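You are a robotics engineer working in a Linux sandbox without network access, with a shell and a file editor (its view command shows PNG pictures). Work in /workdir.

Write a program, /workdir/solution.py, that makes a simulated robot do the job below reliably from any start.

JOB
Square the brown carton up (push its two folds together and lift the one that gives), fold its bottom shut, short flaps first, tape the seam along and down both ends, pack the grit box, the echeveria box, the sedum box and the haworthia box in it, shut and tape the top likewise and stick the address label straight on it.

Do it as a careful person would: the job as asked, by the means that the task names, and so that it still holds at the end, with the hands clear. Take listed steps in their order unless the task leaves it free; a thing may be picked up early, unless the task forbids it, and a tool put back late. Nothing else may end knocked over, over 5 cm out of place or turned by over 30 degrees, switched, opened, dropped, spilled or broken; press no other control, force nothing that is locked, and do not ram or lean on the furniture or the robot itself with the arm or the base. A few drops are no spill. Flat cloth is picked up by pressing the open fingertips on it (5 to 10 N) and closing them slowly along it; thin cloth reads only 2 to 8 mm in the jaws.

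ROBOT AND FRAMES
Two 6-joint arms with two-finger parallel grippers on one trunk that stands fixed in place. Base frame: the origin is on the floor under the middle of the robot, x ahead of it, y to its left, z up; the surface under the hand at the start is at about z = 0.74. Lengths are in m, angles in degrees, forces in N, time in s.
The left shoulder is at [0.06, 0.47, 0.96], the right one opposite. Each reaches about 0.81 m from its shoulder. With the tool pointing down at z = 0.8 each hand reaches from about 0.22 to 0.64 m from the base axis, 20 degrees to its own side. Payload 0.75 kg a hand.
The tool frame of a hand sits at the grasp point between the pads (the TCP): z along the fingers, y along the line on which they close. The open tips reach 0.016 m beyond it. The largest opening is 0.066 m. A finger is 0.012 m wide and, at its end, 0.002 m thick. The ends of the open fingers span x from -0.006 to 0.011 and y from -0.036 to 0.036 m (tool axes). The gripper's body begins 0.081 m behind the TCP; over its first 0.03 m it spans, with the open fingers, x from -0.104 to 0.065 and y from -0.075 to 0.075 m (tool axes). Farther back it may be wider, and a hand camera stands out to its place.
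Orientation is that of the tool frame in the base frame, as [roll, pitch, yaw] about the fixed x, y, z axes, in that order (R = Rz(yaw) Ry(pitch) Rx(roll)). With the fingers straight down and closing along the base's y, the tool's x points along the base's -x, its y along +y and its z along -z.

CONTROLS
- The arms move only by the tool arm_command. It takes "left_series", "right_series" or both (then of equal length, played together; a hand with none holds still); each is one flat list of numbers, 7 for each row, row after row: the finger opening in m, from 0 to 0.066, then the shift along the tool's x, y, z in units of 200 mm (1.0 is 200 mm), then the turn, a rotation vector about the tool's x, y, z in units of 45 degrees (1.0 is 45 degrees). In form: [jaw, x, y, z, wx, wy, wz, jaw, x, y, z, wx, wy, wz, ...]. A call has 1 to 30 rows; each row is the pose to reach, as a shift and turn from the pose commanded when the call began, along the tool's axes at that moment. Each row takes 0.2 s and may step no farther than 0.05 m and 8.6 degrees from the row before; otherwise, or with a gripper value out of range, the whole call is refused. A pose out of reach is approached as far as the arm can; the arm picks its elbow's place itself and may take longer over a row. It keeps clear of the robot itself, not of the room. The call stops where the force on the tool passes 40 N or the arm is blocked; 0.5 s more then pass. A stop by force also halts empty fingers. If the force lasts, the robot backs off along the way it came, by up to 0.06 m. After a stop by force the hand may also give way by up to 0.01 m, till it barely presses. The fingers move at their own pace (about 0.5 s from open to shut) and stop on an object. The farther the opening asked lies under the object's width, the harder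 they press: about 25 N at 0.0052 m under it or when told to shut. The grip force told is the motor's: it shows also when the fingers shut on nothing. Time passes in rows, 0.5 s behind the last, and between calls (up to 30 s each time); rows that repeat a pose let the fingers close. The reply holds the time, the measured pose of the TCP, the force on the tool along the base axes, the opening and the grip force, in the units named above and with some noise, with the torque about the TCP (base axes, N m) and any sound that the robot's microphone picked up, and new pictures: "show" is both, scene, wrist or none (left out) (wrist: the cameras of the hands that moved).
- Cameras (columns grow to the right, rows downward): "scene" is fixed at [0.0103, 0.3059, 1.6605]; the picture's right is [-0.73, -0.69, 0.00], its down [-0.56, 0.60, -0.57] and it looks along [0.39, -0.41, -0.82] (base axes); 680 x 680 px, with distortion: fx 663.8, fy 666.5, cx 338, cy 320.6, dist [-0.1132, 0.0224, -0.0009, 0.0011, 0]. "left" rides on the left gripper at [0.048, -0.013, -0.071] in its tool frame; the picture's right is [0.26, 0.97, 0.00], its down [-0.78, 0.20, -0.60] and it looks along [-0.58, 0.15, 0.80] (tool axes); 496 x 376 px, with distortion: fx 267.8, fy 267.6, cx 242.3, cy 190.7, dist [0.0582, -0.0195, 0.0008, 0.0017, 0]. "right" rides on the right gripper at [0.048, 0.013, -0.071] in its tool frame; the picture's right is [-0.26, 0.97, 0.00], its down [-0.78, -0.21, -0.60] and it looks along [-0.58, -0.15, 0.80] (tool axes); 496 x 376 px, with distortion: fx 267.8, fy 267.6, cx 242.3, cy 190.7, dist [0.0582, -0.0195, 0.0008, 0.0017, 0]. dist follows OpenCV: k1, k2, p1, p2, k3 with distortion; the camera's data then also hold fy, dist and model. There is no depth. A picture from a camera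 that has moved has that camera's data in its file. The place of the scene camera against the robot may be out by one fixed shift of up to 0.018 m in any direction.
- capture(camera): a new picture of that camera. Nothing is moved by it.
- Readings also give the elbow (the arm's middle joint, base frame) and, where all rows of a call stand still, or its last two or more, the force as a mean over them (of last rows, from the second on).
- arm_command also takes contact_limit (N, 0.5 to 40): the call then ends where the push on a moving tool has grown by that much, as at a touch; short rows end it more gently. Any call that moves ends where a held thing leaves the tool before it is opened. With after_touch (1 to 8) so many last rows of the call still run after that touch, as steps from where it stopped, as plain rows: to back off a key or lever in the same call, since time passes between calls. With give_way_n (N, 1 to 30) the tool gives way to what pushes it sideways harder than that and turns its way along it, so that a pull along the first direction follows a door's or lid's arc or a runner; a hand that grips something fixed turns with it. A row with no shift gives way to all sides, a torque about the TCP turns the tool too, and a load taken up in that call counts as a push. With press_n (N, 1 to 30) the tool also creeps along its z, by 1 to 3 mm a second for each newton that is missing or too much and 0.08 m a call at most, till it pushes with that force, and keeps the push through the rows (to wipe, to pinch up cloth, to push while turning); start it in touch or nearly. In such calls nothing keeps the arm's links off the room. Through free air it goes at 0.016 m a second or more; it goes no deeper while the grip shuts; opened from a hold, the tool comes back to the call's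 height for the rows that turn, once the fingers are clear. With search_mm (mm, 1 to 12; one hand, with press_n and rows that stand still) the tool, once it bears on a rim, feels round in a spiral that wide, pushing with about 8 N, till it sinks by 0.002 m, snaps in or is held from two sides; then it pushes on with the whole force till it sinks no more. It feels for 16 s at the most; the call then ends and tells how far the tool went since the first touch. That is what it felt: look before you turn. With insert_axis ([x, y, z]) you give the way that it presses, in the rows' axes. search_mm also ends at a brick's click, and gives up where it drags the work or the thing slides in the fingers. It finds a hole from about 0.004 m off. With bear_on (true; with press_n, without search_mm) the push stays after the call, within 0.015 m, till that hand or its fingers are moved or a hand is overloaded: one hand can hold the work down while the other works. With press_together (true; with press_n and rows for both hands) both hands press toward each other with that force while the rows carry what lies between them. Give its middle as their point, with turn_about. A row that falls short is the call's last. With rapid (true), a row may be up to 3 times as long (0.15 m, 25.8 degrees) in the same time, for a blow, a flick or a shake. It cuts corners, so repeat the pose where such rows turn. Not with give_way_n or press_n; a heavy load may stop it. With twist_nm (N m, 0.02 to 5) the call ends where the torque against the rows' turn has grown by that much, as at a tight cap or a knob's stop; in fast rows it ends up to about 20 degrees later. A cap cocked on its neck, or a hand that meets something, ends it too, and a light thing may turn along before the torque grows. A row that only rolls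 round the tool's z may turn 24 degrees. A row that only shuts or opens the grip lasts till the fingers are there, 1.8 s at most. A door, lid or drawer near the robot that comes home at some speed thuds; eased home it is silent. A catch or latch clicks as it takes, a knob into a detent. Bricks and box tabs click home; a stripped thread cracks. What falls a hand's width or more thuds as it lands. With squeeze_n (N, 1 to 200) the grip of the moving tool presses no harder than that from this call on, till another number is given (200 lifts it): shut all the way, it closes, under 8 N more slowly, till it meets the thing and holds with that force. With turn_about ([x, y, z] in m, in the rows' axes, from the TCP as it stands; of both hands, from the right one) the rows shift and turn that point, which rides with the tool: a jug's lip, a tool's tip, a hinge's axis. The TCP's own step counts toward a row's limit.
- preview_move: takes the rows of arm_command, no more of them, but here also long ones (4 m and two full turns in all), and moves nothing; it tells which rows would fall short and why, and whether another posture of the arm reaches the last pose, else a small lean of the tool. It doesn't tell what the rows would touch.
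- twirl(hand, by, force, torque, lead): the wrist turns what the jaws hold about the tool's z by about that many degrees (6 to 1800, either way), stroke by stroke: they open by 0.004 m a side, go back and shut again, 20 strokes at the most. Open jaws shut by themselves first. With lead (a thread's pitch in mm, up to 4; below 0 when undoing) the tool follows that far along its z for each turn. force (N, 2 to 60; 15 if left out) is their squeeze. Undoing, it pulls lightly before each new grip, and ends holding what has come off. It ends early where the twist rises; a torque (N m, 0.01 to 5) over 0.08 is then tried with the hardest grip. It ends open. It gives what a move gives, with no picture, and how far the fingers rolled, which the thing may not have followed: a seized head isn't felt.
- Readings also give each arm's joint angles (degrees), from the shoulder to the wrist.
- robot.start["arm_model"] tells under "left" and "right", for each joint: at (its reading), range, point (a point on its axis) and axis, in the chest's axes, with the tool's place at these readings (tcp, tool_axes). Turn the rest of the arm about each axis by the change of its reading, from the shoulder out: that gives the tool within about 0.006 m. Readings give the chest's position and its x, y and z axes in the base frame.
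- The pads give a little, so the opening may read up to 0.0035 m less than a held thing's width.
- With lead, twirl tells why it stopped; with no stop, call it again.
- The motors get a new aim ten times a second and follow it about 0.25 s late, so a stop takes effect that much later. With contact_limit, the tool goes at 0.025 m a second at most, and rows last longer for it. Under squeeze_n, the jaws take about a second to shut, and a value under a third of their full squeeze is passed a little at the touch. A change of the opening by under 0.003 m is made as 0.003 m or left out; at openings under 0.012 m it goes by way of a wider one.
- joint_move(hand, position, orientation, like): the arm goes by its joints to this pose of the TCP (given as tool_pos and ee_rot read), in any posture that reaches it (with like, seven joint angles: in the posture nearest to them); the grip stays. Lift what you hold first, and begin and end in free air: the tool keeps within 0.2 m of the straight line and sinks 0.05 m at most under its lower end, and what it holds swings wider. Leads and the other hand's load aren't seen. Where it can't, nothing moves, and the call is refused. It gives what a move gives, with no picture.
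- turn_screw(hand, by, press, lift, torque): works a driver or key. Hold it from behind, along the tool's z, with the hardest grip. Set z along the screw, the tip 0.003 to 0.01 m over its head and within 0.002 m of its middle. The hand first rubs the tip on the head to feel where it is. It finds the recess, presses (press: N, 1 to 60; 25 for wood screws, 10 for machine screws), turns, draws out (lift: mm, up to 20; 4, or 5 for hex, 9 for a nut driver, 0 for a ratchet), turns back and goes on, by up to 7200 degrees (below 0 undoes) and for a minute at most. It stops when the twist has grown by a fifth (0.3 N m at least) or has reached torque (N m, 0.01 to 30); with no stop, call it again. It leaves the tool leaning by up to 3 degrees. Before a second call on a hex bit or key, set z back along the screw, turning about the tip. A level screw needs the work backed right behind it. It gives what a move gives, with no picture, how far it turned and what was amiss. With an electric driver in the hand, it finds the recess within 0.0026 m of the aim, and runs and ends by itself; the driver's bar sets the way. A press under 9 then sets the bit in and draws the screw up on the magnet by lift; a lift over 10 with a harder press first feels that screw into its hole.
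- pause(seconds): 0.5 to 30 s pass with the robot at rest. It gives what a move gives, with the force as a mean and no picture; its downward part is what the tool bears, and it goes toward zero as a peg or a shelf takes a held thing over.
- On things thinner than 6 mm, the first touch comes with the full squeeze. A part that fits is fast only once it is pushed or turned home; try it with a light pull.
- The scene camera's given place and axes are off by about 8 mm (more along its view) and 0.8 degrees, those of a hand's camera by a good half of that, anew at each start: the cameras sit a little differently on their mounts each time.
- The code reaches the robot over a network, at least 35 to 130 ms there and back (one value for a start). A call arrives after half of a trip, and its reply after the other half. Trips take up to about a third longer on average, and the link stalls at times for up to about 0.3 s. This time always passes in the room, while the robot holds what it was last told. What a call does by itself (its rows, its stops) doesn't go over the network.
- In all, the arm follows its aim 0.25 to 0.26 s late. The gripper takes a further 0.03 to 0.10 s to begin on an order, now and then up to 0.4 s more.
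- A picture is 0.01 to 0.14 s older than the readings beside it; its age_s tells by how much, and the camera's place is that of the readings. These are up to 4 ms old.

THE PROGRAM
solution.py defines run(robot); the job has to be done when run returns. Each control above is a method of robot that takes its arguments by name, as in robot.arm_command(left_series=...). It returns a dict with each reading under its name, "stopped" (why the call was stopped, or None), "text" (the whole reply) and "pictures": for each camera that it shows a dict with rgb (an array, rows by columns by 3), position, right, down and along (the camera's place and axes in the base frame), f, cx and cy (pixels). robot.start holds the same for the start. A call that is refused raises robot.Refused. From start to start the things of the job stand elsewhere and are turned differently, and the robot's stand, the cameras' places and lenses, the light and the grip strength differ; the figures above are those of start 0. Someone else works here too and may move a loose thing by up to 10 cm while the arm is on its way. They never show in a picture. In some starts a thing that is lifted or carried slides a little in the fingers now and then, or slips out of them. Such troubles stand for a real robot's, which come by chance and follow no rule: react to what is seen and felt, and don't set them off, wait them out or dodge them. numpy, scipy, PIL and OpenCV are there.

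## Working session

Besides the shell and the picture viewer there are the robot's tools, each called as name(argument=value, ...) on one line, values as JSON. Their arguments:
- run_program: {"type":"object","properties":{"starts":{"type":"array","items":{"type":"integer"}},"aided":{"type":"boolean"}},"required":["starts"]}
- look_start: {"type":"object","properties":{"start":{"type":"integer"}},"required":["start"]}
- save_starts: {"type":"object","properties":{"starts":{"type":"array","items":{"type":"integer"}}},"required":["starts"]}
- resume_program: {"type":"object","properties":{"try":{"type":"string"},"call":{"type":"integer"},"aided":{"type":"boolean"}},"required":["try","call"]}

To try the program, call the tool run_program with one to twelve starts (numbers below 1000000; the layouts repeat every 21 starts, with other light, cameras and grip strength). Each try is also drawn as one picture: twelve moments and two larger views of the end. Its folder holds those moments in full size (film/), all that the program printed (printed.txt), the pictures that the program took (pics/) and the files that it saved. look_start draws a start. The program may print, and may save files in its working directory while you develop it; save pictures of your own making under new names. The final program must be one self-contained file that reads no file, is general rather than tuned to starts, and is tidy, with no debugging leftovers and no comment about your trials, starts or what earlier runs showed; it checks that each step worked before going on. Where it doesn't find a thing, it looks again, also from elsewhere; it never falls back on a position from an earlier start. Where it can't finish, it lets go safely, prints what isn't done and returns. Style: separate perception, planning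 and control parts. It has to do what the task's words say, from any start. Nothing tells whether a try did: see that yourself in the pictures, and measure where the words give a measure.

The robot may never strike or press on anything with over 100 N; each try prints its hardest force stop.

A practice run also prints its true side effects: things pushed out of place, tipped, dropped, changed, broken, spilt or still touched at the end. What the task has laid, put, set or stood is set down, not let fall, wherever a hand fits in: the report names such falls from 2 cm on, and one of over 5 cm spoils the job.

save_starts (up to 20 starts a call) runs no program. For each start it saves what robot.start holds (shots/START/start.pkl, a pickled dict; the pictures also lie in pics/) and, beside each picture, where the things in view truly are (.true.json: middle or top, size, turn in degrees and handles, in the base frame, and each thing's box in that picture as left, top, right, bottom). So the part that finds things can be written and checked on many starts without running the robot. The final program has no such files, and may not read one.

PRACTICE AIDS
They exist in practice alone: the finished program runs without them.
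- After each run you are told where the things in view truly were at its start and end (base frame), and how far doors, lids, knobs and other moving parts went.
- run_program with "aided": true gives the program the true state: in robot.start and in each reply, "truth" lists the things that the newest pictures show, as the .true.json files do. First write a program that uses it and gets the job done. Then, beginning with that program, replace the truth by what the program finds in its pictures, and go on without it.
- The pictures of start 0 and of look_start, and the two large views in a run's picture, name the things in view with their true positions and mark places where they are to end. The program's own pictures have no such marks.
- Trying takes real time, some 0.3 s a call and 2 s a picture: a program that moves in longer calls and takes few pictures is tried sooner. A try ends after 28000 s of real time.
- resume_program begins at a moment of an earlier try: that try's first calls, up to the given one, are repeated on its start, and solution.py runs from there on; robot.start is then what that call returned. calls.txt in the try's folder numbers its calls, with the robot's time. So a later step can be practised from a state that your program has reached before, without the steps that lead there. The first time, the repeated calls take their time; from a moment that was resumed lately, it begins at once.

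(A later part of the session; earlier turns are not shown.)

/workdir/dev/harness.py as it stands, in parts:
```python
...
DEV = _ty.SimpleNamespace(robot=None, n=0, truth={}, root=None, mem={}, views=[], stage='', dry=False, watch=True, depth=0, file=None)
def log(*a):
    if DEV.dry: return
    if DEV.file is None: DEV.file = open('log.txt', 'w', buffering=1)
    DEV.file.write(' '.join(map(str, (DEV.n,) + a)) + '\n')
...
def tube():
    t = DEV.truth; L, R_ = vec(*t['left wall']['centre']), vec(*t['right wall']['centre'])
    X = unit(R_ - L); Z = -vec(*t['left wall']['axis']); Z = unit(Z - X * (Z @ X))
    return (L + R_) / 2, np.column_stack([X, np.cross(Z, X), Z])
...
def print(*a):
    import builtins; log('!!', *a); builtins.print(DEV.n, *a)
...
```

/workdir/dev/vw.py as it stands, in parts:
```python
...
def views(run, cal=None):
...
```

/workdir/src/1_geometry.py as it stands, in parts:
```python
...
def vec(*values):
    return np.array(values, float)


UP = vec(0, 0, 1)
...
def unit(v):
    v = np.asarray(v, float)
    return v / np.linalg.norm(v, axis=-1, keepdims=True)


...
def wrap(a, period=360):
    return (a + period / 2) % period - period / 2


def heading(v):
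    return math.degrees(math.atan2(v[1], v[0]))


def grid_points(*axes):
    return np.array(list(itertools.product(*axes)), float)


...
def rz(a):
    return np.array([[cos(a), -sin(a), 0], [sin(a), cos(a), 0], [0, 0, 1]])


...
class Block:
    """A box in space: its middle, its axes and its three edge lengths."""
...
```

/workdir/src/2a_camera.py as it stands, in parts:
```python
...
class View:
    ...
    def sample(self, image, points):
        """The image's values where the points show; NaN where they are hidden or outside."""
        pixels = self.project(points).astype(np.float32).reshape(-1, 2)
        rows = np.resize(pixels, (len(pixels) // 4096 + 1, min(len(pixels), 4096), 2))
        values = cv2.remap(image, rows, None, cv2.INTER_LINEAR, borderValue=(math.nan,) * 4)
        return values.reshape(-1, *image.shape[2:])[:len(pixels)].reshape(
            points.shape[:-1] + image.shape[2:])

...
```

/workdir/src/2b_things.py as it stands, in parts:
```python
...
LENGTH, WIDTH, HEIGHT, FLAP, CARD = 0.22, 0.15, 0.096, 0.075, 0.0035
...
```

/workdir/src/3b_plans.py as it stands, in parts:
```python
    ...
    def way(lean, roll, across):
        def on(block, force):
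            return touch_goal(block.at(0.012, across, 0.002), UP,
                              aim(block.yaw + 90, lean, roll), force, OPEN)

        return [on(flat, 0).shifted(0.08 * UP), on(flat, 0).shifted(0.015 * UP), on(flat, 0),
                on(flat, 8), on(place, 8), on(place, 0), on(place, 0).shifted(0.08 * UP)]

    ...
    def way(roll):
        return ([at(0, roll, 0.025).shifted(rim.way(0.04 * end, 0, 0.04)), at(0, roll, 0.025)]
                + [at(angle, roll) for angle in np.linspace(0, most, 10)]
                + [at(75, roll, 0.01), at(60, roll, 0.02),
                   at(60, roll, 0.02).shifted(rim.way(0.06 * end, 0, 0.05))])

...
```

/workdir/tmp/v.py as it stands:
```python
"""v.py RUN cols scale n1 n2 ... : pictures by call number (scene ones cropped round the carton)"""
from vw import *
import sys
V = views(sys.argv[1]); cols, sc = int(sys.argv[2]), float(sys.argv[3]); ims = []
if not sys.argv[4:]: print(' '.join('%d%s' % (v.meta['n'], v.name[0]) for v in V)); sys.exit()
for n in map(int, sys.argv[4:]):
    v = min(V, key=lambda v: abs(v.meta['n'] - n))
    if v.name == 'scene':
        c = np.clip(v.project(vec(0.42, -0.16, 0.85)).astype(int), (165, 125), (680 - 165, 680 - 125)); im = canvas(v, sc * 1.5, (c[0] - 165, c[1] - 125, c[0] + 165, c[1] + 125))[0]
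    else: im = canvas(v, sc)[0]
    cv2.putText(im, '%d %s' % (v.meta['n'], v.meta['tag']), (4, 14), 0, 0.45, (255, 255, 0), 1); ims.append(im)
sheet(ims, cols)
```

```bash
cd /workdir && cat src/2c_matching.py src/2b_things.py
```

```text
# ----------------------------------------------------------------------------
# Perception: matching shapes to pictures
# ----------------------------------------------------------------------------

# A colour is a stretch in the plane of View.colours, from its pale to its deep end, and a width.
COLOURS = {"table": ((-0.06, -0.13), (-0.11, -0.27), 0.06),
           "card": ((0.06, -0.27), (0.34, -0.5), 0.08),
           "white": ((0.0, 0.0), (0.05, -0.12), 0.05),
           "green": ((-0.17, -0.38), (-0.32, -0.64), 0.06),
           "yellow": ((0.01, -0.4), (0.17, -1.2), 0.085),
           "pink": ((0.13, 0.02), (0.5, -0.03), 0.08),
           "red": ((0.65, -0.08), (1.3, -0.25), 0.22),
           "orange": ((0.33, -0.62), (0.6, -1.05), 0.14)}


def likeness(view, colour):
    """How well each pixel has the colour, from 0 to 1; NaN where it is hidden."""
    if colour not in view.maps:
        pale, deep, width = COLOURS[colour]
        along = np.float32(deep) - np.float32(pale)
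        off = view.colours[..., :2] - np.float32(pale)
        off -= np.clip(off @ along / (along @ along), 0, 1)[..., None] * along
        view.maps[colour] = 1 / (1 + ((off ** 2).sum(-1) / width ** 2) ** 2)
        if colour == "white":
            brightness = view.colours[..., 2]
            table = np.median(np.r_[brightness[likeness(view, "table") > 0.5], 5])
            view.maps[colour] *= np.clip((brightness - min(table, 5.25)) / 0.2, 0, 1)
    return view.maps[colour]


def placed(poses, points):
    """The points of a shape for each pose of x, y and yaw on the table."""
    poses = np.reshape(poses, (-1, 1, 3))
    flat = (poses[..., 0] + 1j * poses[..., 1]
            + np.exp(1j * np.radians(poses[..., 2])) * (points[:, 0] + 1j * points[:, 1]))
    return np.stack([flat.real, flat.imag, np.broadcast_to(TABLE + points[:, 2], flat.shape)], -1)


def seen_mean(samples, unseen=0.0):
    """The mean over the views that show each point, drawn to 0 where few do."""
    total = count = 0
    for values in samples:
        total, count = total + np.nan_to_num(values), count + np.isfinite(values)
    return np.where(count, total / (count + 0.3), unseen)


def colour_share(views, colour, poses, points):
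    """For each pose, the share of the points that show in the colour."""
    points = placed(poses, points)
    return seen_mean(view.sample(likeness(view, colour), points) for view in views).mean(-1)


def edge_contrast(views, size, poses, reach, wary=0.7):
    """For each pose, how clearly the edges on all four sides of a block show, from 0 to 1.
    Edges that have the table on their inner side count for less, by the share `wary`."""
    half = vec(size[0], size[1], 0) / 2
    rim, out = np.array([(rz(turn) @ vec(1, t, 0) * half, rz(turn)[:, 0] * reach)
                         for turn in (0, 90, 180, 270)
                         for t in np.linspace(-0.8, 0.8, 6)]).transpose(1, 0, 2)
    top = [placed(poses, rim + size[2] * UP + side * out) for side in (-1, 1)]
    foot = [placed(poses, rim + shift) for shift in (reach * UP, out)]

    def contrast(view, inner, outer):
        step = view.sample(view.colours, inner) - view.sample(view.colours, outer)
        step = np.sqrt(step ** 2 @ np.float32([1, 1, 0.6]))
        return step / (step + 0.2) * (1 - wary * view.sample(likeness(view, "table"), inner))

    def contrasts():
        for view in views:
            yield contrast(view, *top)
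            if size[2] < 0.05:
                faced = (unit(view.p - foot[1]) * (top[1] - top[0])).sum(-1) > 0.4 * reach
                yield np.where(faced, contrast(view, *foot), math.nan)

    sides = seen_mean(contrasts(), 0.27).reshape(len(top[0]), 4, -1).mean(-1)
    return np.sqrt(sides + 0.02).mean(-1) ** 2


def silhouette(view, solids):
    """The pixels that convex solids cover, each given by its corners."""
    mask = np.zeros(view.free.shape, np.uint8)
    for corners in solids:
        depth = ((corners - view.p) @ view.R[2] - 0.015)[:, None]
        ahead = depth[:, 0] > 0
        if ahead.any():
            if not ahead.all():
                a, b, da, db = corners[ahead, None], corners[~ahead], depth[ahead, None], depth[~ahead]
                corners = np.vstack([a[:, 0], *(a + (b - a) * da / (da - db))])
            cv2.fillConvexPoly(mask, cv2.convexHull(np.int32(16 * view.project(corners))), 1, shift=4)
    return mask


def total(image, mask):
    return cv2.mean(image, mask)[0] * cv2.countNonZero(mask)


def climb(score, start, steps, halvings=4):
    """The values near `start` with the highest score, by a pattern search."""
    best = np.array(start, float)
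    height = score(best)
    for moves in (np.diag(steps) / 2 ** k for k in range(halvings + 1)):
        for _ in range(12):
            before = best
            for move in moves:
                for trial in (best + move, best - move):
                    if (value := score(trial)) > height:
                        best, height = trial, value
                        break
            if best is before:
                break
            while (value := score(2 * best - before)) > height:
                before, best, height = best, 2 * best - before, value
    return best


def best_of(score, starts, steps):
    return climb(score, max(starts, key=score), steps)


def poses_round(centre, reach, step, yaws):
    offsets = np.arange(-round(reach / step), round(reach / step) + 1) * step
    return grid_points(centre[0] + offsets, centre[1] + offsets, yaws)


def leading(poses, scores, count):
    order = np.argsort(-scores)[:count]
    return poses[order], scores[order]


def peaks(poses, scores, count):
    """The best poses, with their scores, round each of a few places that lie apart."""
    while count and len(poses):
        near = np.linalg.norm(poses[:, :2] - poses[np.argmax(scores), :2], axis=1) < 0.05
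        yield leading(poses[near], scores[near], 1000)
        poses, scores, count = poses[~near], scores[~near], count - 1


def facing(views, point, count=8):
    """The views that show the point from nearest."""
    shown = [view for view in views if np.isfinite(view.sample(view.colours, point[None])).all()]
    return sorted(shown, key=lambda view: norm(view.p - point) / view.K[0, 0])[:count] or views
# ----------------------------------------------------------------------------
# Perception: the things of the job
# ----------------------------------------------------------------------------

LENGTH, WIDTH, HEIGHT, FLAP, CARD = 0.22, 0.15, 0.096, 0.075, 0.0035
BOX_SIZES = {"grit": vec(0.075, 0.045, 0.032), "echeveria": vec(0.085, 0.05, 0.04),
             "sedum": vec(0.085, 0.05, 0.04), "haworthia": vec(0.085, 0.05, 0.04)}
BOX_COLOURS = {"grit": "white", "echeveria": "green", "sedum": "yellow", "haworthia": "pink"}
FLAT = vec(LENGTH + WIDTH, HEIGHT + 2 * FLAP, 0.009)
FEEDER, LABEL = vec(0.12, 0.118, 0.075), vec(0.07, 0.1, 0)
GUN, ROLLER, GUN_GRIP = vec(0.307, 0.125, 0.058), vec(0.1415, -0.0505, 0), vec(-0.046, -0.017, -0.002)
RING = np.array([(cos(a), sin(a), 0) for a in range(0, 360, 12)])
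GUN_ROLL = np.vstack([vec(0.037, 0.0092, z) + 0.054 * RING for z in (-0.023, 0.024)])
GUN_TAPE = [np.vstack([ROLLER + z * UP + 0.0125 * RING for z in (-0.023, 0.024)]),
            np.array([(x, y, z) for x, y in ((0.131, -0.056), (0.085, 0.0335)) for z in (-0.023, 0.024)])]
GUN_HUB = vec(0.037, 0.0092, 0.024) + 0.0362 * RING
GUN_HANDLE = np.vstack([Block(vec(-0.0853, -0.017, -0.0014), np.eye(3),
                              vec(0.1265, 0.013, 0.03) + 0.006 * axis).corners()
                        for axis in np.eye(3)])
RIGHT, FAR, LEFT, NEAR = range(4)


def standing_at(pose, size):
    """The block that stands on the table at a pose of x, y and yaw."""
    return Block(vec(pose[0], pose[1], TABLE + size[2] / 2), rz(pose[2]), size)


def pose_of(block):
    return vec(block.centre[0], block.centre[1], block.yaw)


def is_near(a, b, shift, turn):
    return norm(a[:2] - b[:2]) < shift and abs(wrap(a[2] - b[2])) < turn


def feeder_of(label):
    return standing_at((*label.at(0, 0.0335, 0)[:2], label.yaw), FEEDER)


def gun_blocks(gun):
    """The gun's handle, nose and roll."""
    parts = [((-0.085, -0.017), 0, (0.137, 0.022)), ((0.09, -0.035), 0, (0.13, 0.055))]
    parts += [((0.037, 0.009), turn, (0.106, 0.03)) for turn in range(0, 180, 30)]
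    return [Block(gun.at(*at, 0), gun.R @ rz(turn), vec(*size, GUN[2])) for at, turn, size in parts]


@dataclass(frozen=True)
class Carton:
    """The opened carton: "lying" with a mouth toward the robot, "bottom up" or "upright"."""
    stance: str
    pose: np.ndarray                    # x, y and yaw of its middle
    skew: float = 0.0                   # how far its end walls are from square
    flaps: tuple = (0, 0, 0, 0)         # how far each flap round the mouth leans in

    @property
    def depth(self):
        return HEIGHT + (0.001 if self.stance == "upright" else FLAP)

    @cached_property
    def rim(self):
        """The middle of the mouth, with x along the long walls and z out of the mouth."""
        x, y, yaw = self.pose
        if self.stance != "lying":
            return Block(vec(x, y, TABLE + self.depth), rz(yaw), np.zeros(3))
        R = rz(yaw) @ rx(90)
        middle = vec(x, y, TABLE + 0.003 + WIDTH / 2 * cos(self.skew))
        return Block(middle + R[:, 2] * HEIGHT / 2, R, np.zeros(3))

    def with_flaps(self, angles):
        return replace(self, flaps=tuple(angles.get(side, self.flaps[side]) for side in range(4)))

    def plates(self):
        """The four walls, then the four flaps round the mouth."""
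        walls, flaps = [], []
        for side, lean in enumerate(self.flaps):
            short = side in (RIGHT, LEFT)
            axes = self.rim.R @ rz(90 * side + self.skew * short)
            out = self.rim.R @ rz(90 * side + self.skew * (not short))[:, 0]
            hinge = self.rim.centre + out * (LENGTH if short else WIDTH) / 2
            span = WIDTH if short else LENGTH
            walls.append(Block(hinge - axes[:, 2] * self.depth / 2, axes,
                               vec(CARD, span + CARD, self.depth)))
            axes = axes @ ry(-lean)
            flaps.append(Block(hinge + axes[:, 2] * FLAP / 2, axes, vec(CARD, span - CARD, FLAP)))
        return walls + flaps
```

```bash
cd /workdir && ./py tmp/v.py 072_start8 3 0.7 224 225 226
```

```text
(no output)
```

View /workdir/tmp/m.png

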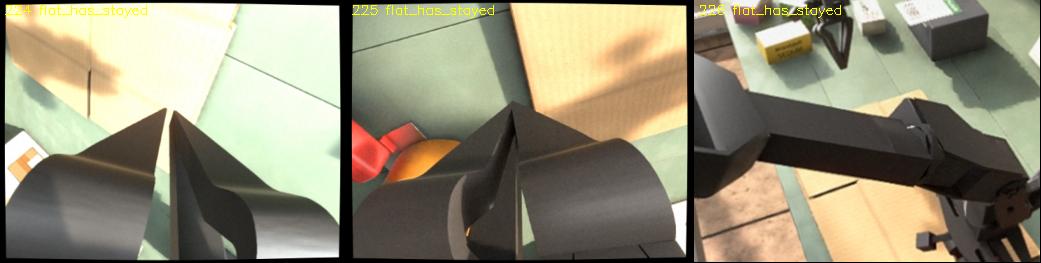

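```bash
cd /workdir && cat > lg <<'E'
#!/bin/sh
# lg RUN [from] [to] : compact log
awk -v a=${2:-0} -v b=${3:-99999} '($1+0>=a && $1+0<=b) || !/^[0-9]/' /workdir/runs/$1*/log.txt | grep -v "^  \|^Trace\|MOVED brown\| take_box \| put_box \| let_go " | sed -E 's/ Z\[[^]]*\]//; s/ [0-9.]+s$//; s/(b|f|l|r)(b|t)f=/\1/g; s/ +/ /g; s/fold_//; s/_flaps//; s/roller //; s/find_//; s/\. / /g; s/\[ /[/' | cut -c1-150
E
./lg 072_start3 330 570
```

```text
334 carton [437 -72] -85.1 skew 2 flaps [0 0 4 -4.] sure 1.74 | [438 -78 819] -85 b0 f0 l0 lw=93 r0
336 stand R e[0 0 2] F[-3 -3 2] w30 | [441 -78 819] -85 b0 f0 l0 lw=93 r0
338 stand R e[0 2 3] F[-3 -4 3] w2 | [442 -76 819] -85 b-1 f0 l0 lw=93 r0
340 stand R e[-1 1 0] F[-7 -6 -2] w2 | [403 -154 872] -48 b-1 f0 l0 lw=90 r0
342 stand R e[2 3 7] F[4 4 10] w2 | [406 -153 864] -48 b-1 f0 l0 lw=90 r0
358 carton [403 -151] -47.8 skew -1 flaps [-0 -5 0 0.] sure 1.49 | [406 -153 864] -48 b-1 f0 l0 lw=90 r0
358 carton [433 -134] -48.0 skew -4 flaps [12 -34 2 17.] sure 1.06 | [406 -153 864] -48 b-1 f0 l0 lw=90 r0
358 label [604 60] -90.4 sure 1.58 true [[0.607, 0.055, 0.815], -91.0]
358 see label refit update 3 [604 60] -90.4 sure 1.58 err [-3 5] 1
358 see sedum refit update 3 [382 264] 1.9 sure 1.61 err [-5 4] 1
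358 == 3 fold the short bottom flaps t=418
369 carton [403 -150] -47.6 skew -1 flaps [-0 -5 0 0.] sure 1.55 | [406 -153 864] -48 b-1 f0 l0 lw=90 r0
371 short L e[-4 0 0] F[-3 5 -1] w0 R e[-1 2 -2] F[9 2 1] w0 | [406 -153 864] -48 b-1 f0 l0 lw=90 r0
373 short L e[-2 2 -6] F[7 -11 3] w0 R e[0 -3 -2] F[-1 2 5] w0 | [406 -152 864] -48 b-1 f0 l132 lw=90 r130
376 short L e[1 -2 -2] F[3 -7 1] w0 R e[1 0 1] F[-10 -2 -2] w0 | [405 -152 864] -48 b-1 f0 l80 lw=90 r80
387 carton [402 -151] -48.0 skew -1 flaps [75 -5 75 0.] sure 1.43 | [405 -152 864] -48 b-1 f0 l80 lw=90 r80
387 label [603 60] -90.8 sure 1.56 true [[0.607, 0.055, 0.815], -91.0]
387 see label refit update 3 [603 60] -90.8 sure 1.56 err [-4 5] 0
387 see sedum refit update 3 [382 264] 1.9 sure 1.61 err [-5 4] 1
387 == 4 shut and tape the bottom t=463
396 carton [400 -151] -48.0 skew -1 flaps [75 -5 75 0.] sure 1.62 | [405 -152 864] -48 b-1 f0 l80 lw=90 r80
398 far_flap L e[-2 0 2] F[-2 4 1] w50 | [405 -152 864] -48 b-1 f0 l80 lw=90 r80
400 far_flap R e[1 1 2] F[0 0 3] w64 | [403 -153 864] -47 b-1 f-2 l96 lw=90 r97
402 far_flap L e[-1 0 1] F[-2 3 2] w2 | [403 -153 864] -47 b-5 f-2 l96 lw=90 r97
404 far_flap L e[1 0 2] F[-1 5 6] w2 | [403 -154 864] -48 b37 f-2 l97 lw=90 r98
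406 far_flap R e[-1 0 -1] F[0 0 -3] w66 | [402 -154 864] -48 b37 f-2 l86 lw=90 r86
408 far_flap L e[0 0 2] F[0 6 4] w2 | [403 -154 864] -48 b64 f-2 l88 lw=90 r88
413 near_flap R e[1 0 0] F[0 0 2] w0 | [403 -154 864] -48 b64 f-2 l88 lw=90 r88
415 near_flap L e[1 -2 1] F[2 -1 4] w2 R e[-7 8 0] F[-1 4 7] w0 | [406 -156 864] -48 b65 f90 l90 lw=92 r90
417 near_flap L e[1 -1 1] F[4 -9 0] w2 | [406 -156 864] -48 b43 f90 l90 lw=92 r90
428 long L e[11 6 -2] F[0 3 19] w66 | [406 -156 864] -47 b90 f90 l90 lw=92 r90
430 long R e[-2 0 -2] F[1 1 -4] w0 | [404 -158 864] -47 b90 f90 l90 lw=92 r90
437 carton [404 -154] -46.7 skew 2 flaps [90 90 76 90.] sure 1.71 | [404 -158 864] -47 b90 f90 l90 lw=92 r90
444 see gun refit approach 1 [503 -476] 34.8 sure 2.03 err [-1 6] 1
446 take_gun R e[0 -1 0] F[-3 2 2] w45 | [404 -158 864] -47 b90 f90 l90 lw=92 r90
448 take_gun R e[0 -1 0] F[-4 1 2] w22 | [404 -158 864] -47 b90 f90 l90 lw=92 r90
449 MOVED red tape gun [0.503, -0.48, 0.769] 33.0 -> [0.524, -0.489, 0.851] 34.0 tilt 8 since 448 hand 0.09
450 take_gun R e[-1 -1 -3] F[2 -3 -9] w22 | [404 -159 864] -47 b90 f90 l90 lw=92 r90
451 MOVED red tape gun [0.524, -0.489, 0.851] 34.0 -> [0.528, -0.334, 1.064] 101.0 tilt 86 since 450 hand 0.29
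452 MOVED red tape gun [0.528, -0.334, 1.064] 101.0 -> [0.549, -0.312, 1.107] -18.0 tilt 90 since 451 hand 0.10
453 glide R e[-1 0 6] F[-1 -2 -3] w22 | [404 -159 864] -47 b90 f90 l90 lw=92 r90
456 held_gun [117 35 146] was [114 34 149] sure 0.46 true [118 30 147] True
457 MOVED red tape gun [0.549, -0.312, 1.107] -19.0 -> [0.605, -0.373, 0.929] 133.0 tilt 90 since 456 hand 0.17
458 roll R e[-2 1 5] F[-10 1 -5] w22 true [157 0 -44] est [157 -1 -44] tool [116 31 145]
459 MOVED red tape gun [0.605, -0.373, 0.929] 133.0 -> [0.583, -0.35, 0.928] 133.0 tilt 90 since 458 hand 0.05
459 ODD arm_command {'heard': 'rip'}
460 roll R e[0 -1 1] F[-4 -4 -6] w22 true [125 -1 -46] est [120 0 -36] tool [118 21 145]
462 roll_and_feel R e[-1 1 1] F[-5 -2 -6] w22 true [126 0 -46] est [120 0 -35] tool [118 19 146]
463 MOVED red tape gun [0.584, -0.35, 0.928] 133.0 -> [0.547, -0.304, 1.052] 135.0 tilt 90 since 462 hand 0.19
463 ODD arm_command {'heard': 'rip, rip'}
464 MOVED red tape gun [0.547, -0.304, 1.052] 135.0 -> [0.484, -0.243, 1.075] -49.0 tilt 89 since 463 hand 0.14
465 roll R e[1 -1 0] F[2 1 2] w22 true [109 2 14] est [104 0 16] tool [120 27 149]
466 MOVED red tape gun [0.484, -0.243, 1.075] -49.0 -> [0.444, -0.201, 1.071] -52.0 tilt 90 since 465 hand 0.09
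466 ODD arm_command {'heard': 'rip, rip'}
467 roll R e[-3 2 0] F[0 -1 0] w22 true [20 2 15] est [16 -1 16] tool [117 28 149]
469 roll_tape L e[0 2 -1] F[-2 2 17] w0 true [17 -3 14] est [14 -2 17] tool [119 28 149]
470 MOVED red tape gun [0.442, -0.2, 1.07] -53.0 -> [0.333, -0.082, 1.071] -47.0 tilt 90 since 469 hand 0.19
470 ODD arm_command {'heard': 'rip, rip, rip, rip'}
471 MOVED red tape gun [0.333, -0.082, 1.071] -47.0 -> [0.255, 0.0, 1.023] -46.0 tilt 89 since 470 hand 0.16
471 ODD arm_command {'heard': 'rip, rip, rip'}
472 roll R e[-4 1 3] F[-5 4 -2] w23 true [-126 -4 -8] est [-116 0 8] tool [117 51 147]
474 roll_and_feel R e[-1 -1 2] F[-3 -6 -6] w23 true [-126 -1 -8] est [-116 -1 9] tool [115 52 149]
475 MOVED red tape gun [0.255, 0.002, 1.022] -47.0 -> [0.256, 0.002, 0.979] -47.0 tilt 89 since 474 hand 0.06
475 ODD arm_command {'heard': 'rip'}
476 roll R e[1 -1 3] F[-3 -1 -3] w23 true [-126 -1 -51] est [-116 0 -36] tool [115 50 148]
477 MOVED red tape gun [0.256, 0.002, 0.979] -47.0 -> [0.296, -0.042, 1.008] -46.0 tilt 90 since 476 hand 0.06
477 ODD arm_command {'heard': 'snap'}
478 roll R e[-4 2 0] F[-4 10 -2] w23 true [-130 -3 -51] est [-116 0 -41] tool [117 48 147]
479 MOVED red tape gun [0.296, -0.042, 1.008] -46.0 -> [0.388, -0.139, 1.143] -51.0 tilt 89 since 478 hand 0.14
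480 roll R e[2 -1 -2] F[4 6 -1] w22 true [-56 -3 85] est [-48 0 88] tool [118 40 148]
482 roll_tape L e[2 2 -1] F[2 -2 -2] w0 true [-56 -3 85] est [-49 0 87] tool [117 39 148]
483 MOVED red tape gun [0.388, -0.139, 1.143] -51.0 -> [0.548, -0.311, 1.1] 142.0 tilt 90 since 482 hand 0.19
484 glide R e[-1 1 1] F[-6 -2 -8] w22 | [406 -156 864] -48 b90 f90 l90 lw=92 r90
487 held_gun [116 37 154] was [114 34 149] sure 0.64 true [119 35 148] True
488 MOVED red tape gun [0.548, -0.311, 1.1] 140.0 -> [0.523, -0.331, 1.055] 103.0 tilt 84 since 487 hand 0.04
489 MOVED red tape gun [0.523, -0.331, 1.055] 103.0 -> [0.527, -0.486, 0.858] 35.0 tilt 10 since 488 hand 0.28
490 glide R e[1 2 1] F[0 -1 -2] w22 | [406 -156 864] -48 b90 f90 l90 lw=92 r90
491 MOVED red tape gun [0.527, -0.486, 0.858] 35.0 -> [0.504, -0.476, 0.776] 34.0 tilt 0 since 490 hand 0.10
492 put_gun_back R e[-1 2 -1] F[-1 2 -2] w22 | [406 -156 864] -48 b90 f90 l90 lw=92 r90
494 put_gun_back R e[1 0 1] F[-2 2 -1] w22 | [406 -156 864] -48 b90 f90 l90 lw=92 r90
512 carton [403 -154] -47.4 skew 2 flaps [76 90 85 88.] sure 1.25 | [406 -156 864] -48 b90 f90 l90 lw=92 r90
512 label [603 60] -90.4 sure 1.54 true [[0.607, 0.055, 0.815], -91.0]
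512 see label refit update 3 [603 60] -90.4 sure 1.54 err [-4 5] 1
512 see sedum refit update 3 [382 264] 1.9 sure 1.61 err [-5 4] 1
516 tape_share 1.0 end (0,) views 4
516 tape_share 1.0 end (-1,) views 4
516 tape_share 0.25 end (1,) views 4
516 !! Could not shut and tape the bottom: the tape does not run down the right end.
530 carton [402 -154] -47.4 skew 2 flaps [76 90 85 88.] sure 1.21 | [406 -156 864] -48 b90 f90 l90 lw=92 r90
530 label [603 60] -90.0 sure 1.53 true [[0.607, 0.055, 0.815], -91.0]
530 see label refit update 3 [603 60] -90.0 sure 1.53 err [-4 5] 1
530 see sedum refit update 3 [382 264] 1.9 sure 1.61 err [-5 4] 1
533 long L e[1 0 -1] F[-2 5 16] w66 | [406 -158 864] -47 b90 f90 l90 lw=92 r90
538 carton [404 -157] -46.9 skew 2 flaps [80 59 84 90.] sure 1.20 | [406 -160 864] -48 b90 f90 l90 lw=92 r90
538 !! Could not shut and tape the bottom: the flaps do not lie flat.
540 retrace L e[1 2 -1] F[0 0 -3] w66 | [406 -160 864] -48 b90 f90 l90 lw=92 r90
554 carton [403 -156] -47.8 skew 2 flaps [78 90 86 82.] sure 1.25 | [406 -160 864] -48 b90 f90 l90 lw=92 r90
554 label [604 60] -90.8 sure 1.54 true [[0.607, 0.055, 0.815], -91.0]
554 see label refit update 3 [604 60] -90.8 sure 1.54 err [-3 5] 0
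554 see sedum refit update 3 [382 264] 1.9 sure 1.61 err [-5 4] 1
557 long L e[1 2 -1] F[-2 5 15] w66 | [406 -161 864] -47 b90 f90 l90 lw=92 r90
562 carton [404 -160] -47.4 skew 2 flaps [80 58 84 90.] sure 1.20 | [406 -163 864] -48 b90 f90 l90 lw=92 r90
562 !! Could not shut and tape the bottom: the flaps do not lie flat.
564 retrace L e[1 2 -1] F[0 1 -2] w66 | [406 -162 864] -48 b90 f90 l90 lw=92 r90
569 !! GAVE UP at step 4
569 !! end at call 569 real 854 s
```

```bash
cd /workdir && ./py tmp/v.py 072_start3 4 0.6 455 456 486 487 505 511 512 516 && cp tmp/m.png tmp/m1.png; ./py tmp/v.py 072_start3 | tr '\n' ' ' | grep -o "4[5-9][0-9] [a-z]* [a-z_]*\|5[01][0-9] [a-z]* [a-z_]*" | grep -v " scene roll\| scene take\| scene put" | tr '\n' ';'; cat tmp/unfold.py
```

```text
"""unfold.py RUN n... : the left end wall, the top and the right end wall as each picture shows them (2 px/mm)"""
from vw import *
import sys
ims = []
for arg in sys.argv[1:]:
    run, n = arg.split(':'); v = {v.meta['n']: v for v in views(run)}[int(n)]
    DEV.truth = v.meta['truth']; c, K = tube(); R = rz(wrap(heading(K[:, 0]) + 48, 180) - 48); top = c + 0.05 * UP
    s = np.arange(-0.215, 0.215, 0.0005); y = np.arange(0.05, -0.05, -0.0005); E = 0.1118
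    P = np.stack(np.broadcast_arrays(np.clip(s, -E, E)[None], y[:, None], -np.maximum(np.abs(s) - E, 0)[None]), -1) @ R.T + top
    im = np.uint8(np.nan_to_num(v.sample(np.float32(v.rgb), P)))
    for d in range(0, 101, 10):
        for sg in (-1, 1): x = int((sg * (E + d / 1000) + 0.215) * 2000); cv2.line(im, (x, 0), (x, 22 if d % 50 else 44), (255, 255, 255), 1)
    cv2.putText(im, arg, (400, 14), 0, 0.45, (255, 255, 0), 1); ims.append(im)
sheet(ims, 1)Traceback (most recent call last):
  File "/workdir/tmp/v.py", line 4, in <module>
    V = views(sys.argv[1]); cols, sc = int(sys.argv[2]), float(sys.argv[3]); ims = []
                                           ~~~~~~~~^^^
IndexError: list index out of range
```

View /workdir/tmp/m1.png

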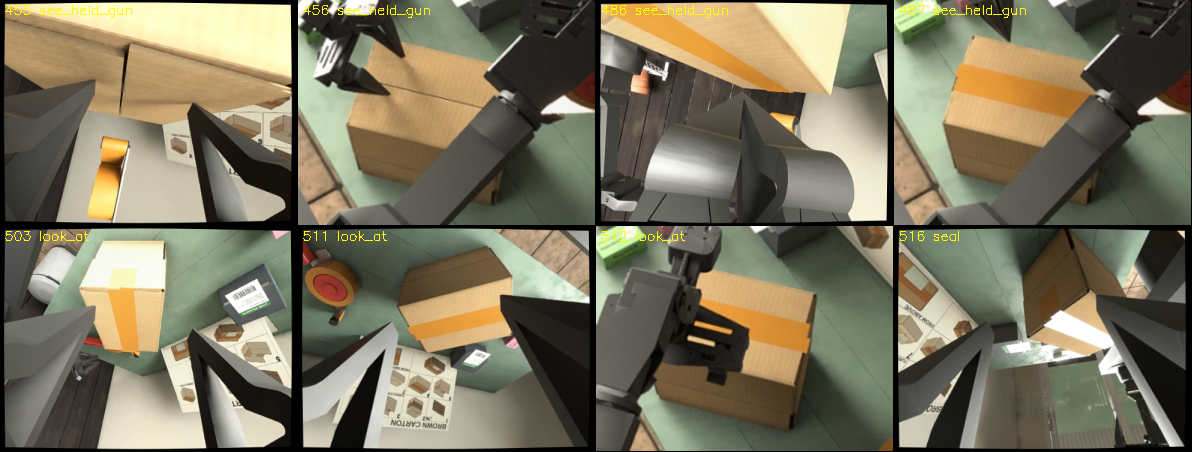

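```bash
cd /workdir && grep -h "tape_share\|!!\|held_gun\|==" runs/072_start8/log.txt | cut -c1-120; ./py tmp/unfold.py 072_start3:503 072_start3:516
```

```text
0 == 0 find the things t=0
137 == 1 square the carton up t=152
300 !! Could not square the carton up: the flat carton does not open.
376 == 2 stand it bottom up t=453
409 == 3 fold the short bottom flaps t=492
438 == 4 shut and tape the bottom t=538
507    find_held_gun roller [124 35 141] was [114 34 149] sure 0.66 true [128 34 140] True 0.1s
538    find_held_gun roller [112 35 148] was [114 34 149] sure 0.74 true [120 41 147] True 0.2s
567    tape_share 1.0 end (0,) views 4 0.0s
567    tape_share 0.25 end (-1,) views 4 0.0s
567 !! Could not shut and tape the bottom: the tape does not run down the left end.
608    find_held_gun roller [122 35 139] was [114 34 149] sure 0.55 true [128 36 135] True 0.1s
641    find_held_gun roller [118 38 150] was [114 34 149] sure 0.85 true [122 43 148] True 0.1s
670    tape_share 1.0 end (0,) views 4 0.0s
670    tape_share 1.0 end (-1,) views 4 0.0s
670    tape_share 0.5 end (1,) views 4 0.0s
670 !! Could not shut and tape the bottom: the tape does not run down the right end.
720    find_held_gun roller [125 35 141] was [114 34 149] sure 0.44 true [130 34 139] True 0.1s
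751    find_held_gun roller [117 39 151] was [114 34 149] sure 0.85 true [123 45 145] True 0.2s
780    tape_share 1.0 end (0,) views 4 0.0s
780    tape_share 1.0 end (-1,) views 4 0.0s
780    tape_share 1.0 end (1,) views 4 0.0s
780 == 5 turn the carton over t=1032
820    tape_share 1.0 end (-1,) views 3 0.0s
820 == 6 spread the top flaps t=1083
858 !! Could not spread the top flaps: a long flap still stands up.
908 !! Could not spread the top flaps: a long flap still stands up.
957 !! Could not spread the top flaps: a long flap still stands up.
960 !! GAVE UP at step 6
960 !! end at call 960 real 1496 s
```

View /workdir/tmp/m.png

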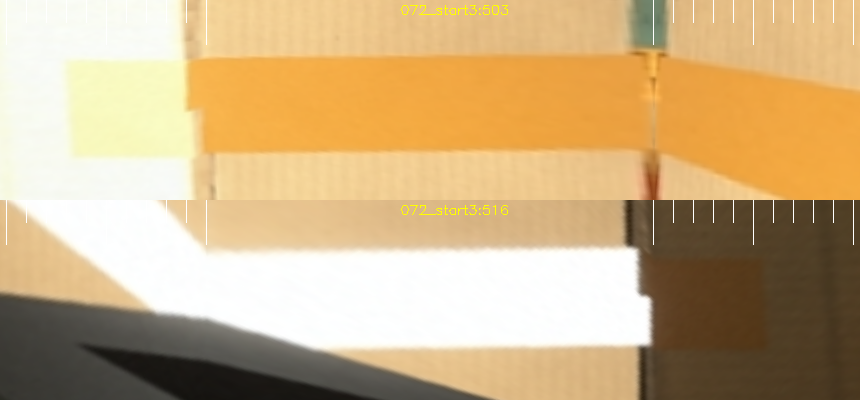

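```bash
cd /workdir && cat dev/vw.py; sed -n 1,60p src/2a_camera.py; cat > tmp/tp.py <<'E'
from vw import *
import sys
for run in sys.argv[1:]:
  for v in views(run):
    if v.meta['tag'] not in ('seal', 'look_at') or not v.meta['stage'].startswith(('shut', 'turn')): continue
    DEV.truth = v.meta['truth']
    try: c, K = tube()
    except KeyError: continue
    rim = Block(c + 0.048 * UP, rz(wrap(heading(K[:, 0]) + 48, 180) - 48), np.zeros(3))
    for end in (-1, 1):
        across = (-0.052, -0.042, -0.008, 0, 0.008, 0.042, 0.052); depths = (0.012, 0.022, 0.032, 0.042, 0.075, 0.085)
        spots = grid_points([end * (LENGTH + CARD) / 2], across, -vec(*depths))
        spots = rim.centre + spots[np.argsort(spots[:, 1], kind="stable")].reshape(7, -1, 3) @ rim.R.T
        if unit(v.p - spots[3, 0]) @ rim.way(end, 0, 0) > 0.2:
            s = v.sample(v.colours, spots); d = s[2:5].mean(0) - (s[:2].mean(0) + s[5:].mean(0)) / 2
            if np.isfinite(d).any(): print(run[-6:], v.meta['n'], v.name[0], end, 'br %.1f' % np.nanmean(s[..., 2]), ' | '.join(' '.join('%3.0f' % (100 * x) for x in r) for r in d))
E
./py tmp/tp.py 072_start3 072_start8
```

```text
"""load the views of a run: V = views('042') -> list of View with .meta, calibrated"""
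from st import *
import glob, pickle, os
def views(run, cal=None):
    d = '/workdir/runs/' + run if os.path.isdir('/workdir/runs/' + run) else glob.glob('/workdir/runs/%s*' % run)[0]; x, M = pickle.load(open(d + '/views.pkl', 'rb'))
    F = sorted(glob.glob(d + '/pics/*.png'), key=lambda f: int(f.split('/')[-1].split('_')[0])); ims = {}
    for f in F:
        im = cv2.imread(f)[..., ::-1].copy(); ims.setdefault(int(im.astype(np.int64).sum()), (im, f))
    C = Calibration(); C.x = x if cal is None else cal; out = []
    for m in M:
        if m['sum'] not in ims: continue
        K = m['K']; pic = dict(rgb=ims[m['sum']][0], position=m['told'][0], right=m['told'][1][0], down=m['told'][1][1], along=m['told'][1][2], f=K[0, 0], fy=K[1, 1], cx=K[0, 2], cy=K[1, 2], dist=m['dist'])
        v = View(m['name'], pic, None if m['name'] == 'scene' else m['read'][m['name']]); C.place(v)
        v.meta = m; v.file = ims[m['sum']][1]; v.q = {h: m['read'][h] + C.offsets(h) for h in HANDS}; hide_robot(v, v.q, m['jaw']); out.append(v)
    if len({v.name for v in out}) == 3: C.balance([v for c in C.casts for v in [v for v in out if v.name == c][:12]]); [C.place(v) for v in out]
    global CAL; CAL = C
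    return out
def sheet(ims, cols, name='/workdir/tmp/m.png'):
    H = max(i.shape[0] for i in ims); W = max(i.shape[1] for i in ims); M = np.zeros(((len(ims) + cols - 1) // cols * H, cols * W, 3), np.uint8)
    for k, im in enumerate(ims): M[k // cols * H:k // cols * H + im.shape[0], k % cols * W:k % cols * W + im.shape[1]] = im
    cv2.imwrite(name, M[..., ::-1])
def canvas(v, s=1.0, box=None):
    x0, y0, x1, y1 = box or (0, 0, v.rgb.shape[1], v.rgb.shape[0])
    im = cv2.resize(v.rgb[y0:y1, x0:x1], None, fx=s, fy=s, interpolation=cv2.INTER_CUBIC if s >= 1 else cv2.INTER_AREA)
    return im, lambda P: ((v.project(P) - (x0, y0) + 0.5) * s - 0.5)
def dots(im, px, col, r=1):
    for p in np.reshape(px, (-1, 2)):
        if np.abs(p).max() < 5000: cv2.circle(im, (int(p[0] * 8), int(p[1] * 8)), int(r * 8), col, -1, cv2.LINE_AA, 3)
# ----------------------------------------------------------------------------
# Perception: cameras and self-calibration
# ----------------------------------------------------------------------------

TABLE_COLOUR = vec(-0.09, -0.2)


class View:
    """One undistorted picture; `p` and `R` hold its calibrated place, `free` its usable pixels."""

    def __init__(self, name, picture, joints=None):
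        self.name, self.joints = name, joints
        u, _, vt = np.linalg.svd(np.array([picture[k] for k in ("right", "down", "along")], float))
        self.told = np.array(picture["position"], float), u @ vt
        self.p, self.R = self.told
        self.K = np.array([[picture["f"], 0, picture["cx"]],
                           [0, picture.get("fy", picture["f"]), picture["cy"]], [0, 0, 1.0]])
        rgb, lens = np.asarray(picture["rgb"]), np.array(picture.get("dist", [0] * 5), float)
        self.rgb = cv2.undistort(rgb, self.K, lens)
        filled = cv2.undistort(np.full(rgb.shape[:2], 255, np.uint8), self.K, lens)
        self.free = cv2.erode(filled, np.ones((5, 5)), borderValue=0) == 255
        self.cast, self.maps = np.zeros(2), {}

    def project(self, points):
        image = (points - self.p) @ (self.K @ self.R).T
        return np.clip(image[..., :2] / np.maximum(image[..., 2:], 1e-4), -3e4, 3e4)

    def bearings(self, pixels):
        """Unit rays in the camera's axes."""
        return unit(np.c_[pixels, np.ones(len(pixels))] @ np.linalg.inv(self.K).T)

    def sample(self, image, points):
        """The image's values where the points show; NaN where they are hidden or outside."""
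        pixels = self.project(points).astype(np.float32).reshape(-1, 2)
        rows = np.resize(pixels, (len(pixels) // 4096 + 1, min(len(pixels), 4096), 2))
        values = cv2.remap(image, rows, None, cv2.INTER_LINEAR, borderValue=(math.nan,) * 4)
        return values.reshape(-1, *image.shape[2:])[:len(pixels)].reshape(
            points.shape[:-1] + image.shape[2:])

    def without(self, hidden):
        """A copy in which these pixels count as hidden."""
        view = copy.copy(self)
        view.free, view.maps = self.free & ~hidden, {}
        view.colours = np.where(view.free[..., None], self.colours, np.float32("nan"))
        return view

    def tints(self):
        """The logarithms of red to green, of blue to green, and of the brightness."""
        red, green, blue = cv2.split(cv2.log(cv2.GaussianBlur(np.float32(self.rgb), (0, 0), 0.8) + 12))
        tints = cv2.merge([red - green, blue - green, (red + green + blue) / 3])
        tints[~self.free] = math.nan
        return tints

    @cached_property
    def colours(self):
        return self.tints() - np.float32([*self.cast, 0])


class Calibration:
    """The offsets of the joint readings and of the cameras' mounts, and the cameras' casts.
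0 start3 503 l -1 br 5.5  -0 -17  -5 |   0 -22  -8 |   0 -22  -7 |   0 -22  -8 |  -0  -0  -0 |  -0  -0  -0
0 start3 516 r 1 br 4.2  13 -12  -8 |  13 -16  -9 |  13 -18 -11 |  12 -20 -12 |   0  -1   0 |   0  -0  -2
0 start3 526 l -1 br 5.6  -1 -14  -4 |   0 -17  -6 |   0 -17  -6 |   0 -18  -6 |  -0  -0  -0 |   0   0  -0
0 start3 550 l -1 br 5.5  -0 -18  -5 |   0 -22  -8 |   0 -22  -7 |   1 -23  -8 |  -0   0  -0 |   0  -1  -0
0 start8 487 s 1 br 4.5  -1  -0   8 |   0  -1   1 |  -0  -1   1 |   0  -1   0 |   0  -0   2 |  -0   0   3
0 start8 554 l -1 br 5.5  -1 -13  -3 |  -1  -3  -0 |  -1  12   5 |  -1  11   4 |  -0  10   3 |  -0  10   3
0 start8 562 s 1 br 4.6  -2 -14  49 |  -2   1  20 |  -3   4  20 |  -3   2  19 |   1  -1   1 |   1   0   4
0 start8 567 r 1 br 4.4  13 -18  -5 |  10 -16  -5 |  11 -15  -5 |  11 -19  -8 |  -1  -2   1 |  -1   0   2
0 start8 577 l -1 br 5.6  -0 -11  -4 |  -0  -2  -1 |  -0  11   4 |  -0  10   3 |   0   9   3 |  -0   8   3
0 start8 581 s 1 br 4.6  -2 -14  50 |  -2   1  20 |  -3   2  19 |  -2   2  18 |  -0  -2   1 |  -0   0   4
0 start8 588 s 1 br 4.6  -3 -11  46 |  -4   1  20 |  -3   2  19 |  -3   3  18 |   0  -1  -0 |  -0   1   3
0 start8 657 l -1 br 5.5   0 -10  -3 |  -0 -13  -4 |  -0 -13  -4 |   0 -13  -5 |  -0   8   3 |  -0   8   3
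0 start8 665 s 1 br 4.6  -3 -12  49 |  -4   1  21 |  -4   2  20 |  -4   3  20 |  -0  -0   2 |  -0   2   4
0 start8 670 r 1 br 4.4  13 -20  -7 |  11 -17  -5 |  11 -18  -7 |  11 -16  -7 |  -2  -2   1 |  -0  -0   2
0 start8 680 l -1 br 5.6   0  -8  -3 |   0 -10  -3 |   0  -9  -3 |   0  -9  -3 |   0   5   1 |  -0   5   2
0 start8 684 s 1 br 4.6  -3 -11  49 |  -4   1  22 |  -4   2  21 |  -3   3  20 |   0  -1   1 |  -1   1   4
0 start8 688 l -1 br 5.5   2 -15  -7 |   0 -13  -5 |  -0 -13  -4 |   0 -13  -4 |   0   6   2 |  -0   6   2
0 start8 692 s 1 br 4.6  -4 -11  46 |  -4   2  22 |  -4   3  21 |  -4   4  21 |  -0  -2   1 |  -0   1   3
0 start8 700 s 1 br 4.6  -4 -12  55 |  -3   0  21 |  -4   4  21 |  -4   3  21 |  -0  -1   1 |  -0  -1   2
0 start8 767 l -1 br 5.6  -0 -11  -3 |   0 -11  -4 |  -0 -11  -4 |   0 -12  -4 |   0   7   2 |   0   7   2
0 start8 775 s 1 br 4.6  -2 -12  49 |  -4   2  25 |  -4   3  22 |  -4   4  21 |   1  -1   1 |   0   0   3
0 start8 780 r 1 br 4.4  13 -20  -6 |  12 -18  -7 |  12 -17  -8 |  11 -19  -8 |  -0  -0   0 |   1   0   4
0 start8 812 l -1 br 5.5  -2  10   5 |  -0  11   4 |  -0  11   4 |  -0   6   2 |   1 -21  -8 |   4 -22 -10
0 start8 820 s 1 br 4.4  -1  -0   1 |   0   0   1 |   1  -1   0 |   7 -12  -7 |  15 -31 -17 |  16 -31 -14
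```

```bash
cd /workdir && ./py tmp/unfold.py 072_start8:554 072_start8:657 072_start8:562 072_start8:567; ./lg 072_start8 500 545
```

```text
500 MOVED red tape gun [0.519, -0.507, 0.769] 11.0 -> [0.541, -0.515, 0.862] 10.0 tilt 9 since 499 hand 0.09
501 take_gun R e[0 -2 -1] F[4 -2 -8] w22 | [406 -166 864] -49 b90 f90 l90 lw=92 r90
502 MOVED red tape gun [0.541, -0.515, 0.863] 10.0 -> [0.54, -0.29, 1.05] 101.0 tilt 80 since 501 hand 0.29
503 MOVED red tape gun [0.54, -0.29, 1.05] 101.0 -> [0.546, -0.322, 1.106] -122.0 tilt 86 since 502 hand 0.10
504 glide R e[-1 -1 4] F[-2 -2 -4] w22 | [406 -166 864] -49 b90 f90 l90 lw=92 r90
507 held_gun [124 35 141] was [114 34 149] sure 0.66 true [128 34 140] True
508 MOVED red tape gun [0.546, -0.322, 1.105] -122.0 -> [0.601, -0.383, 0.928] 138.0 tilt 87 since 507 hand 0.17
509 roll R e[-1 1 3] F[-10 2 -5] w22 true [156 -7 -47] est [157 0 -46] tool [128 33 140]
510 MOVED red tape gun [0.601, -0.383, 0.928] 138.0 -> [0.581, -0.361, 0.931] 136.0 tilt 87 since 509 hand 0.05
510 ODD arm_command {'heard': 'rip'}
511 roll R e[2 -3 3] F[-4 -3 -6] w22 true [126 -6 -43] est [123 0 -34] tool [128 25 142]
513 roll_and_feel R e[0 1 2] F[-6 -2 -6] w22 true [126 -6 -42] est [123 1 -33] tool [128 24 142]
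514 MOVED red tape gun [0.582, -0.361, 0.931] 137.0 -> [0.546, -0.313, 1.052] 142.0 tilt 86 since 513 hand 0.18
514 ODD arm_command {'heard': 'rip, rip'}
515 MOVED red tape gun [0.546, -0.313, 1.052] 142.0 -> [0.484, -0.253, 1.075] -61.0 tilt 87 since 514 hand 0.13
516 roll R e[1 -1 0] F[4 2 4] w22 true [108 -7 14] est [107 0 16] tool [127 33 141]
517 MOVED red tape gun [0.484, -0.253, 1.075] -61.0 -> [0.445, -0.209, 1.071] -79.0 tilt 87 since 516 hand 0.09
517 ODD arm_command {'heard': 'rip'}
518 roll R e[-3 2 1] F[2 -1 0] w22 true [20 -7 15] est [19 0 17] tool [126 32 143]
519 ODD arm_command {'heard': 'rip'}
520 roll_tape L e[0 2 -1] F[-2 3 18] w0 true [20 -9 15] est [17 0 17] tool [127 31 142]
521 MOVED red tape gun [0.444, -0.209, 1.071] -80.0 -> [0.339, -0.09, 1.072] -53.0 tilt 88 since 520 hand 0.19
521 ODD arm_command {'heard': 'rip, rip, rip, rip'}
522 MOVED red tape gun [0.339, -0.09, 1.072] -53.0 -> [0.262, -0.005, 1.02] -49.0 tilt 88 since 521 hand 0.16
522 ODD arm_command {'heard': 'rip, rip, rip'}
523 roll R e[-5 2 2] F[-4 3 -3] w23 true [-126 -2 -11] est [-115 0 6] tool [116 53 146]
525 roll_and_feel R e[-1 -1 1] F[-3 -6 -6] w23 true [-126 -3 -8] est [-115 -1 8] tool [116 52 145]
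526 MOVED red tape gun [0.261, -0.003, 1.021] -49.0 -> [0.262, -0.003, 0.977] -49.0 tilt 88 since 525 hand 0.06
527 roll R e[-1 0 2] F[-2 -1 -3] w23 true [-125 -3 -51] est [-116 0 -36] tool [117 51 147]
528 MOVED red tape gun [0.262, -0.003, 0.977] -49.0 -> [0.302, -0.046, 1.008] -49.0 tilt 89 since 527 hand 0.07
528 ODD arm_command {'heard': 'snap'}
529 roll R e[-2 3 1] F[-2 10 -3] w22 true [-130 -1 -50] est [-113 2 -41] tool [116 52 146]
530 MOVED red tape gun [0.302, -0.046, 1.008] -49.0 -> [0.389, -0.14, 1.144] -55.0 tilt 89 since 529 hand 0.14
531 roll R e[1 3 0] F[3 5 0] w22 true [-65 1 87] est [-50 3 90] tool [118 48 147]
533 roll_tape L e[1 1 -4] F[3 -3 -2] w0 true [-65 1 87] est [-50 2 90] tool [117 48 147]
534 MOVED red tape gun [0.389, -0.14, 1.144] -55.0 -> [0.548, -0.319, 1.105] 126.0 tilt 90 since 533 hand 0.20
535 glide R e[0 0 7] F[0 0 -2] w22 | [408 -165 864] -49 b90 f90 l90 lw=92 r90
538 held_gun [112 35 148] was [114 34 149] sure 0.74 true [120 41 147] True
539 MOVED red tape gun [0.548, -0.319, 1.105] 129.0 -> [0.535, -0.286, 1.044] 98.0 tilt 80 since 538 hand 0.03
540 MOVED red tape gun [0.535, -0.286, 1.044] 98.0 -> [0.545, -0.511, 0.866] 11.0 tilt 10 since 539 hand 0.25
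541 glide R e[1 1 2] F[0 0 -2] w22 | [408 -165 864] -49 b90 f90 l90 lw=92 r90
542 MOVED red tape gun [0.545, -0.511, 0.866] 11.0 -> [0.52, -0.504, 0.775] 10.0 tilt 0 since 541 hand 0.11
543 put_gun_back R e[-2 1 -1] F[-3 1 0] w22 | [408 -165 864] -49 b90 f90 l90 lw=92 r90
545 put_gun_back R e[0 -1 1] F[-1 0 -1] w22 | [408 -165 864] -49 b90 f90 l90 lw=92 r90
```

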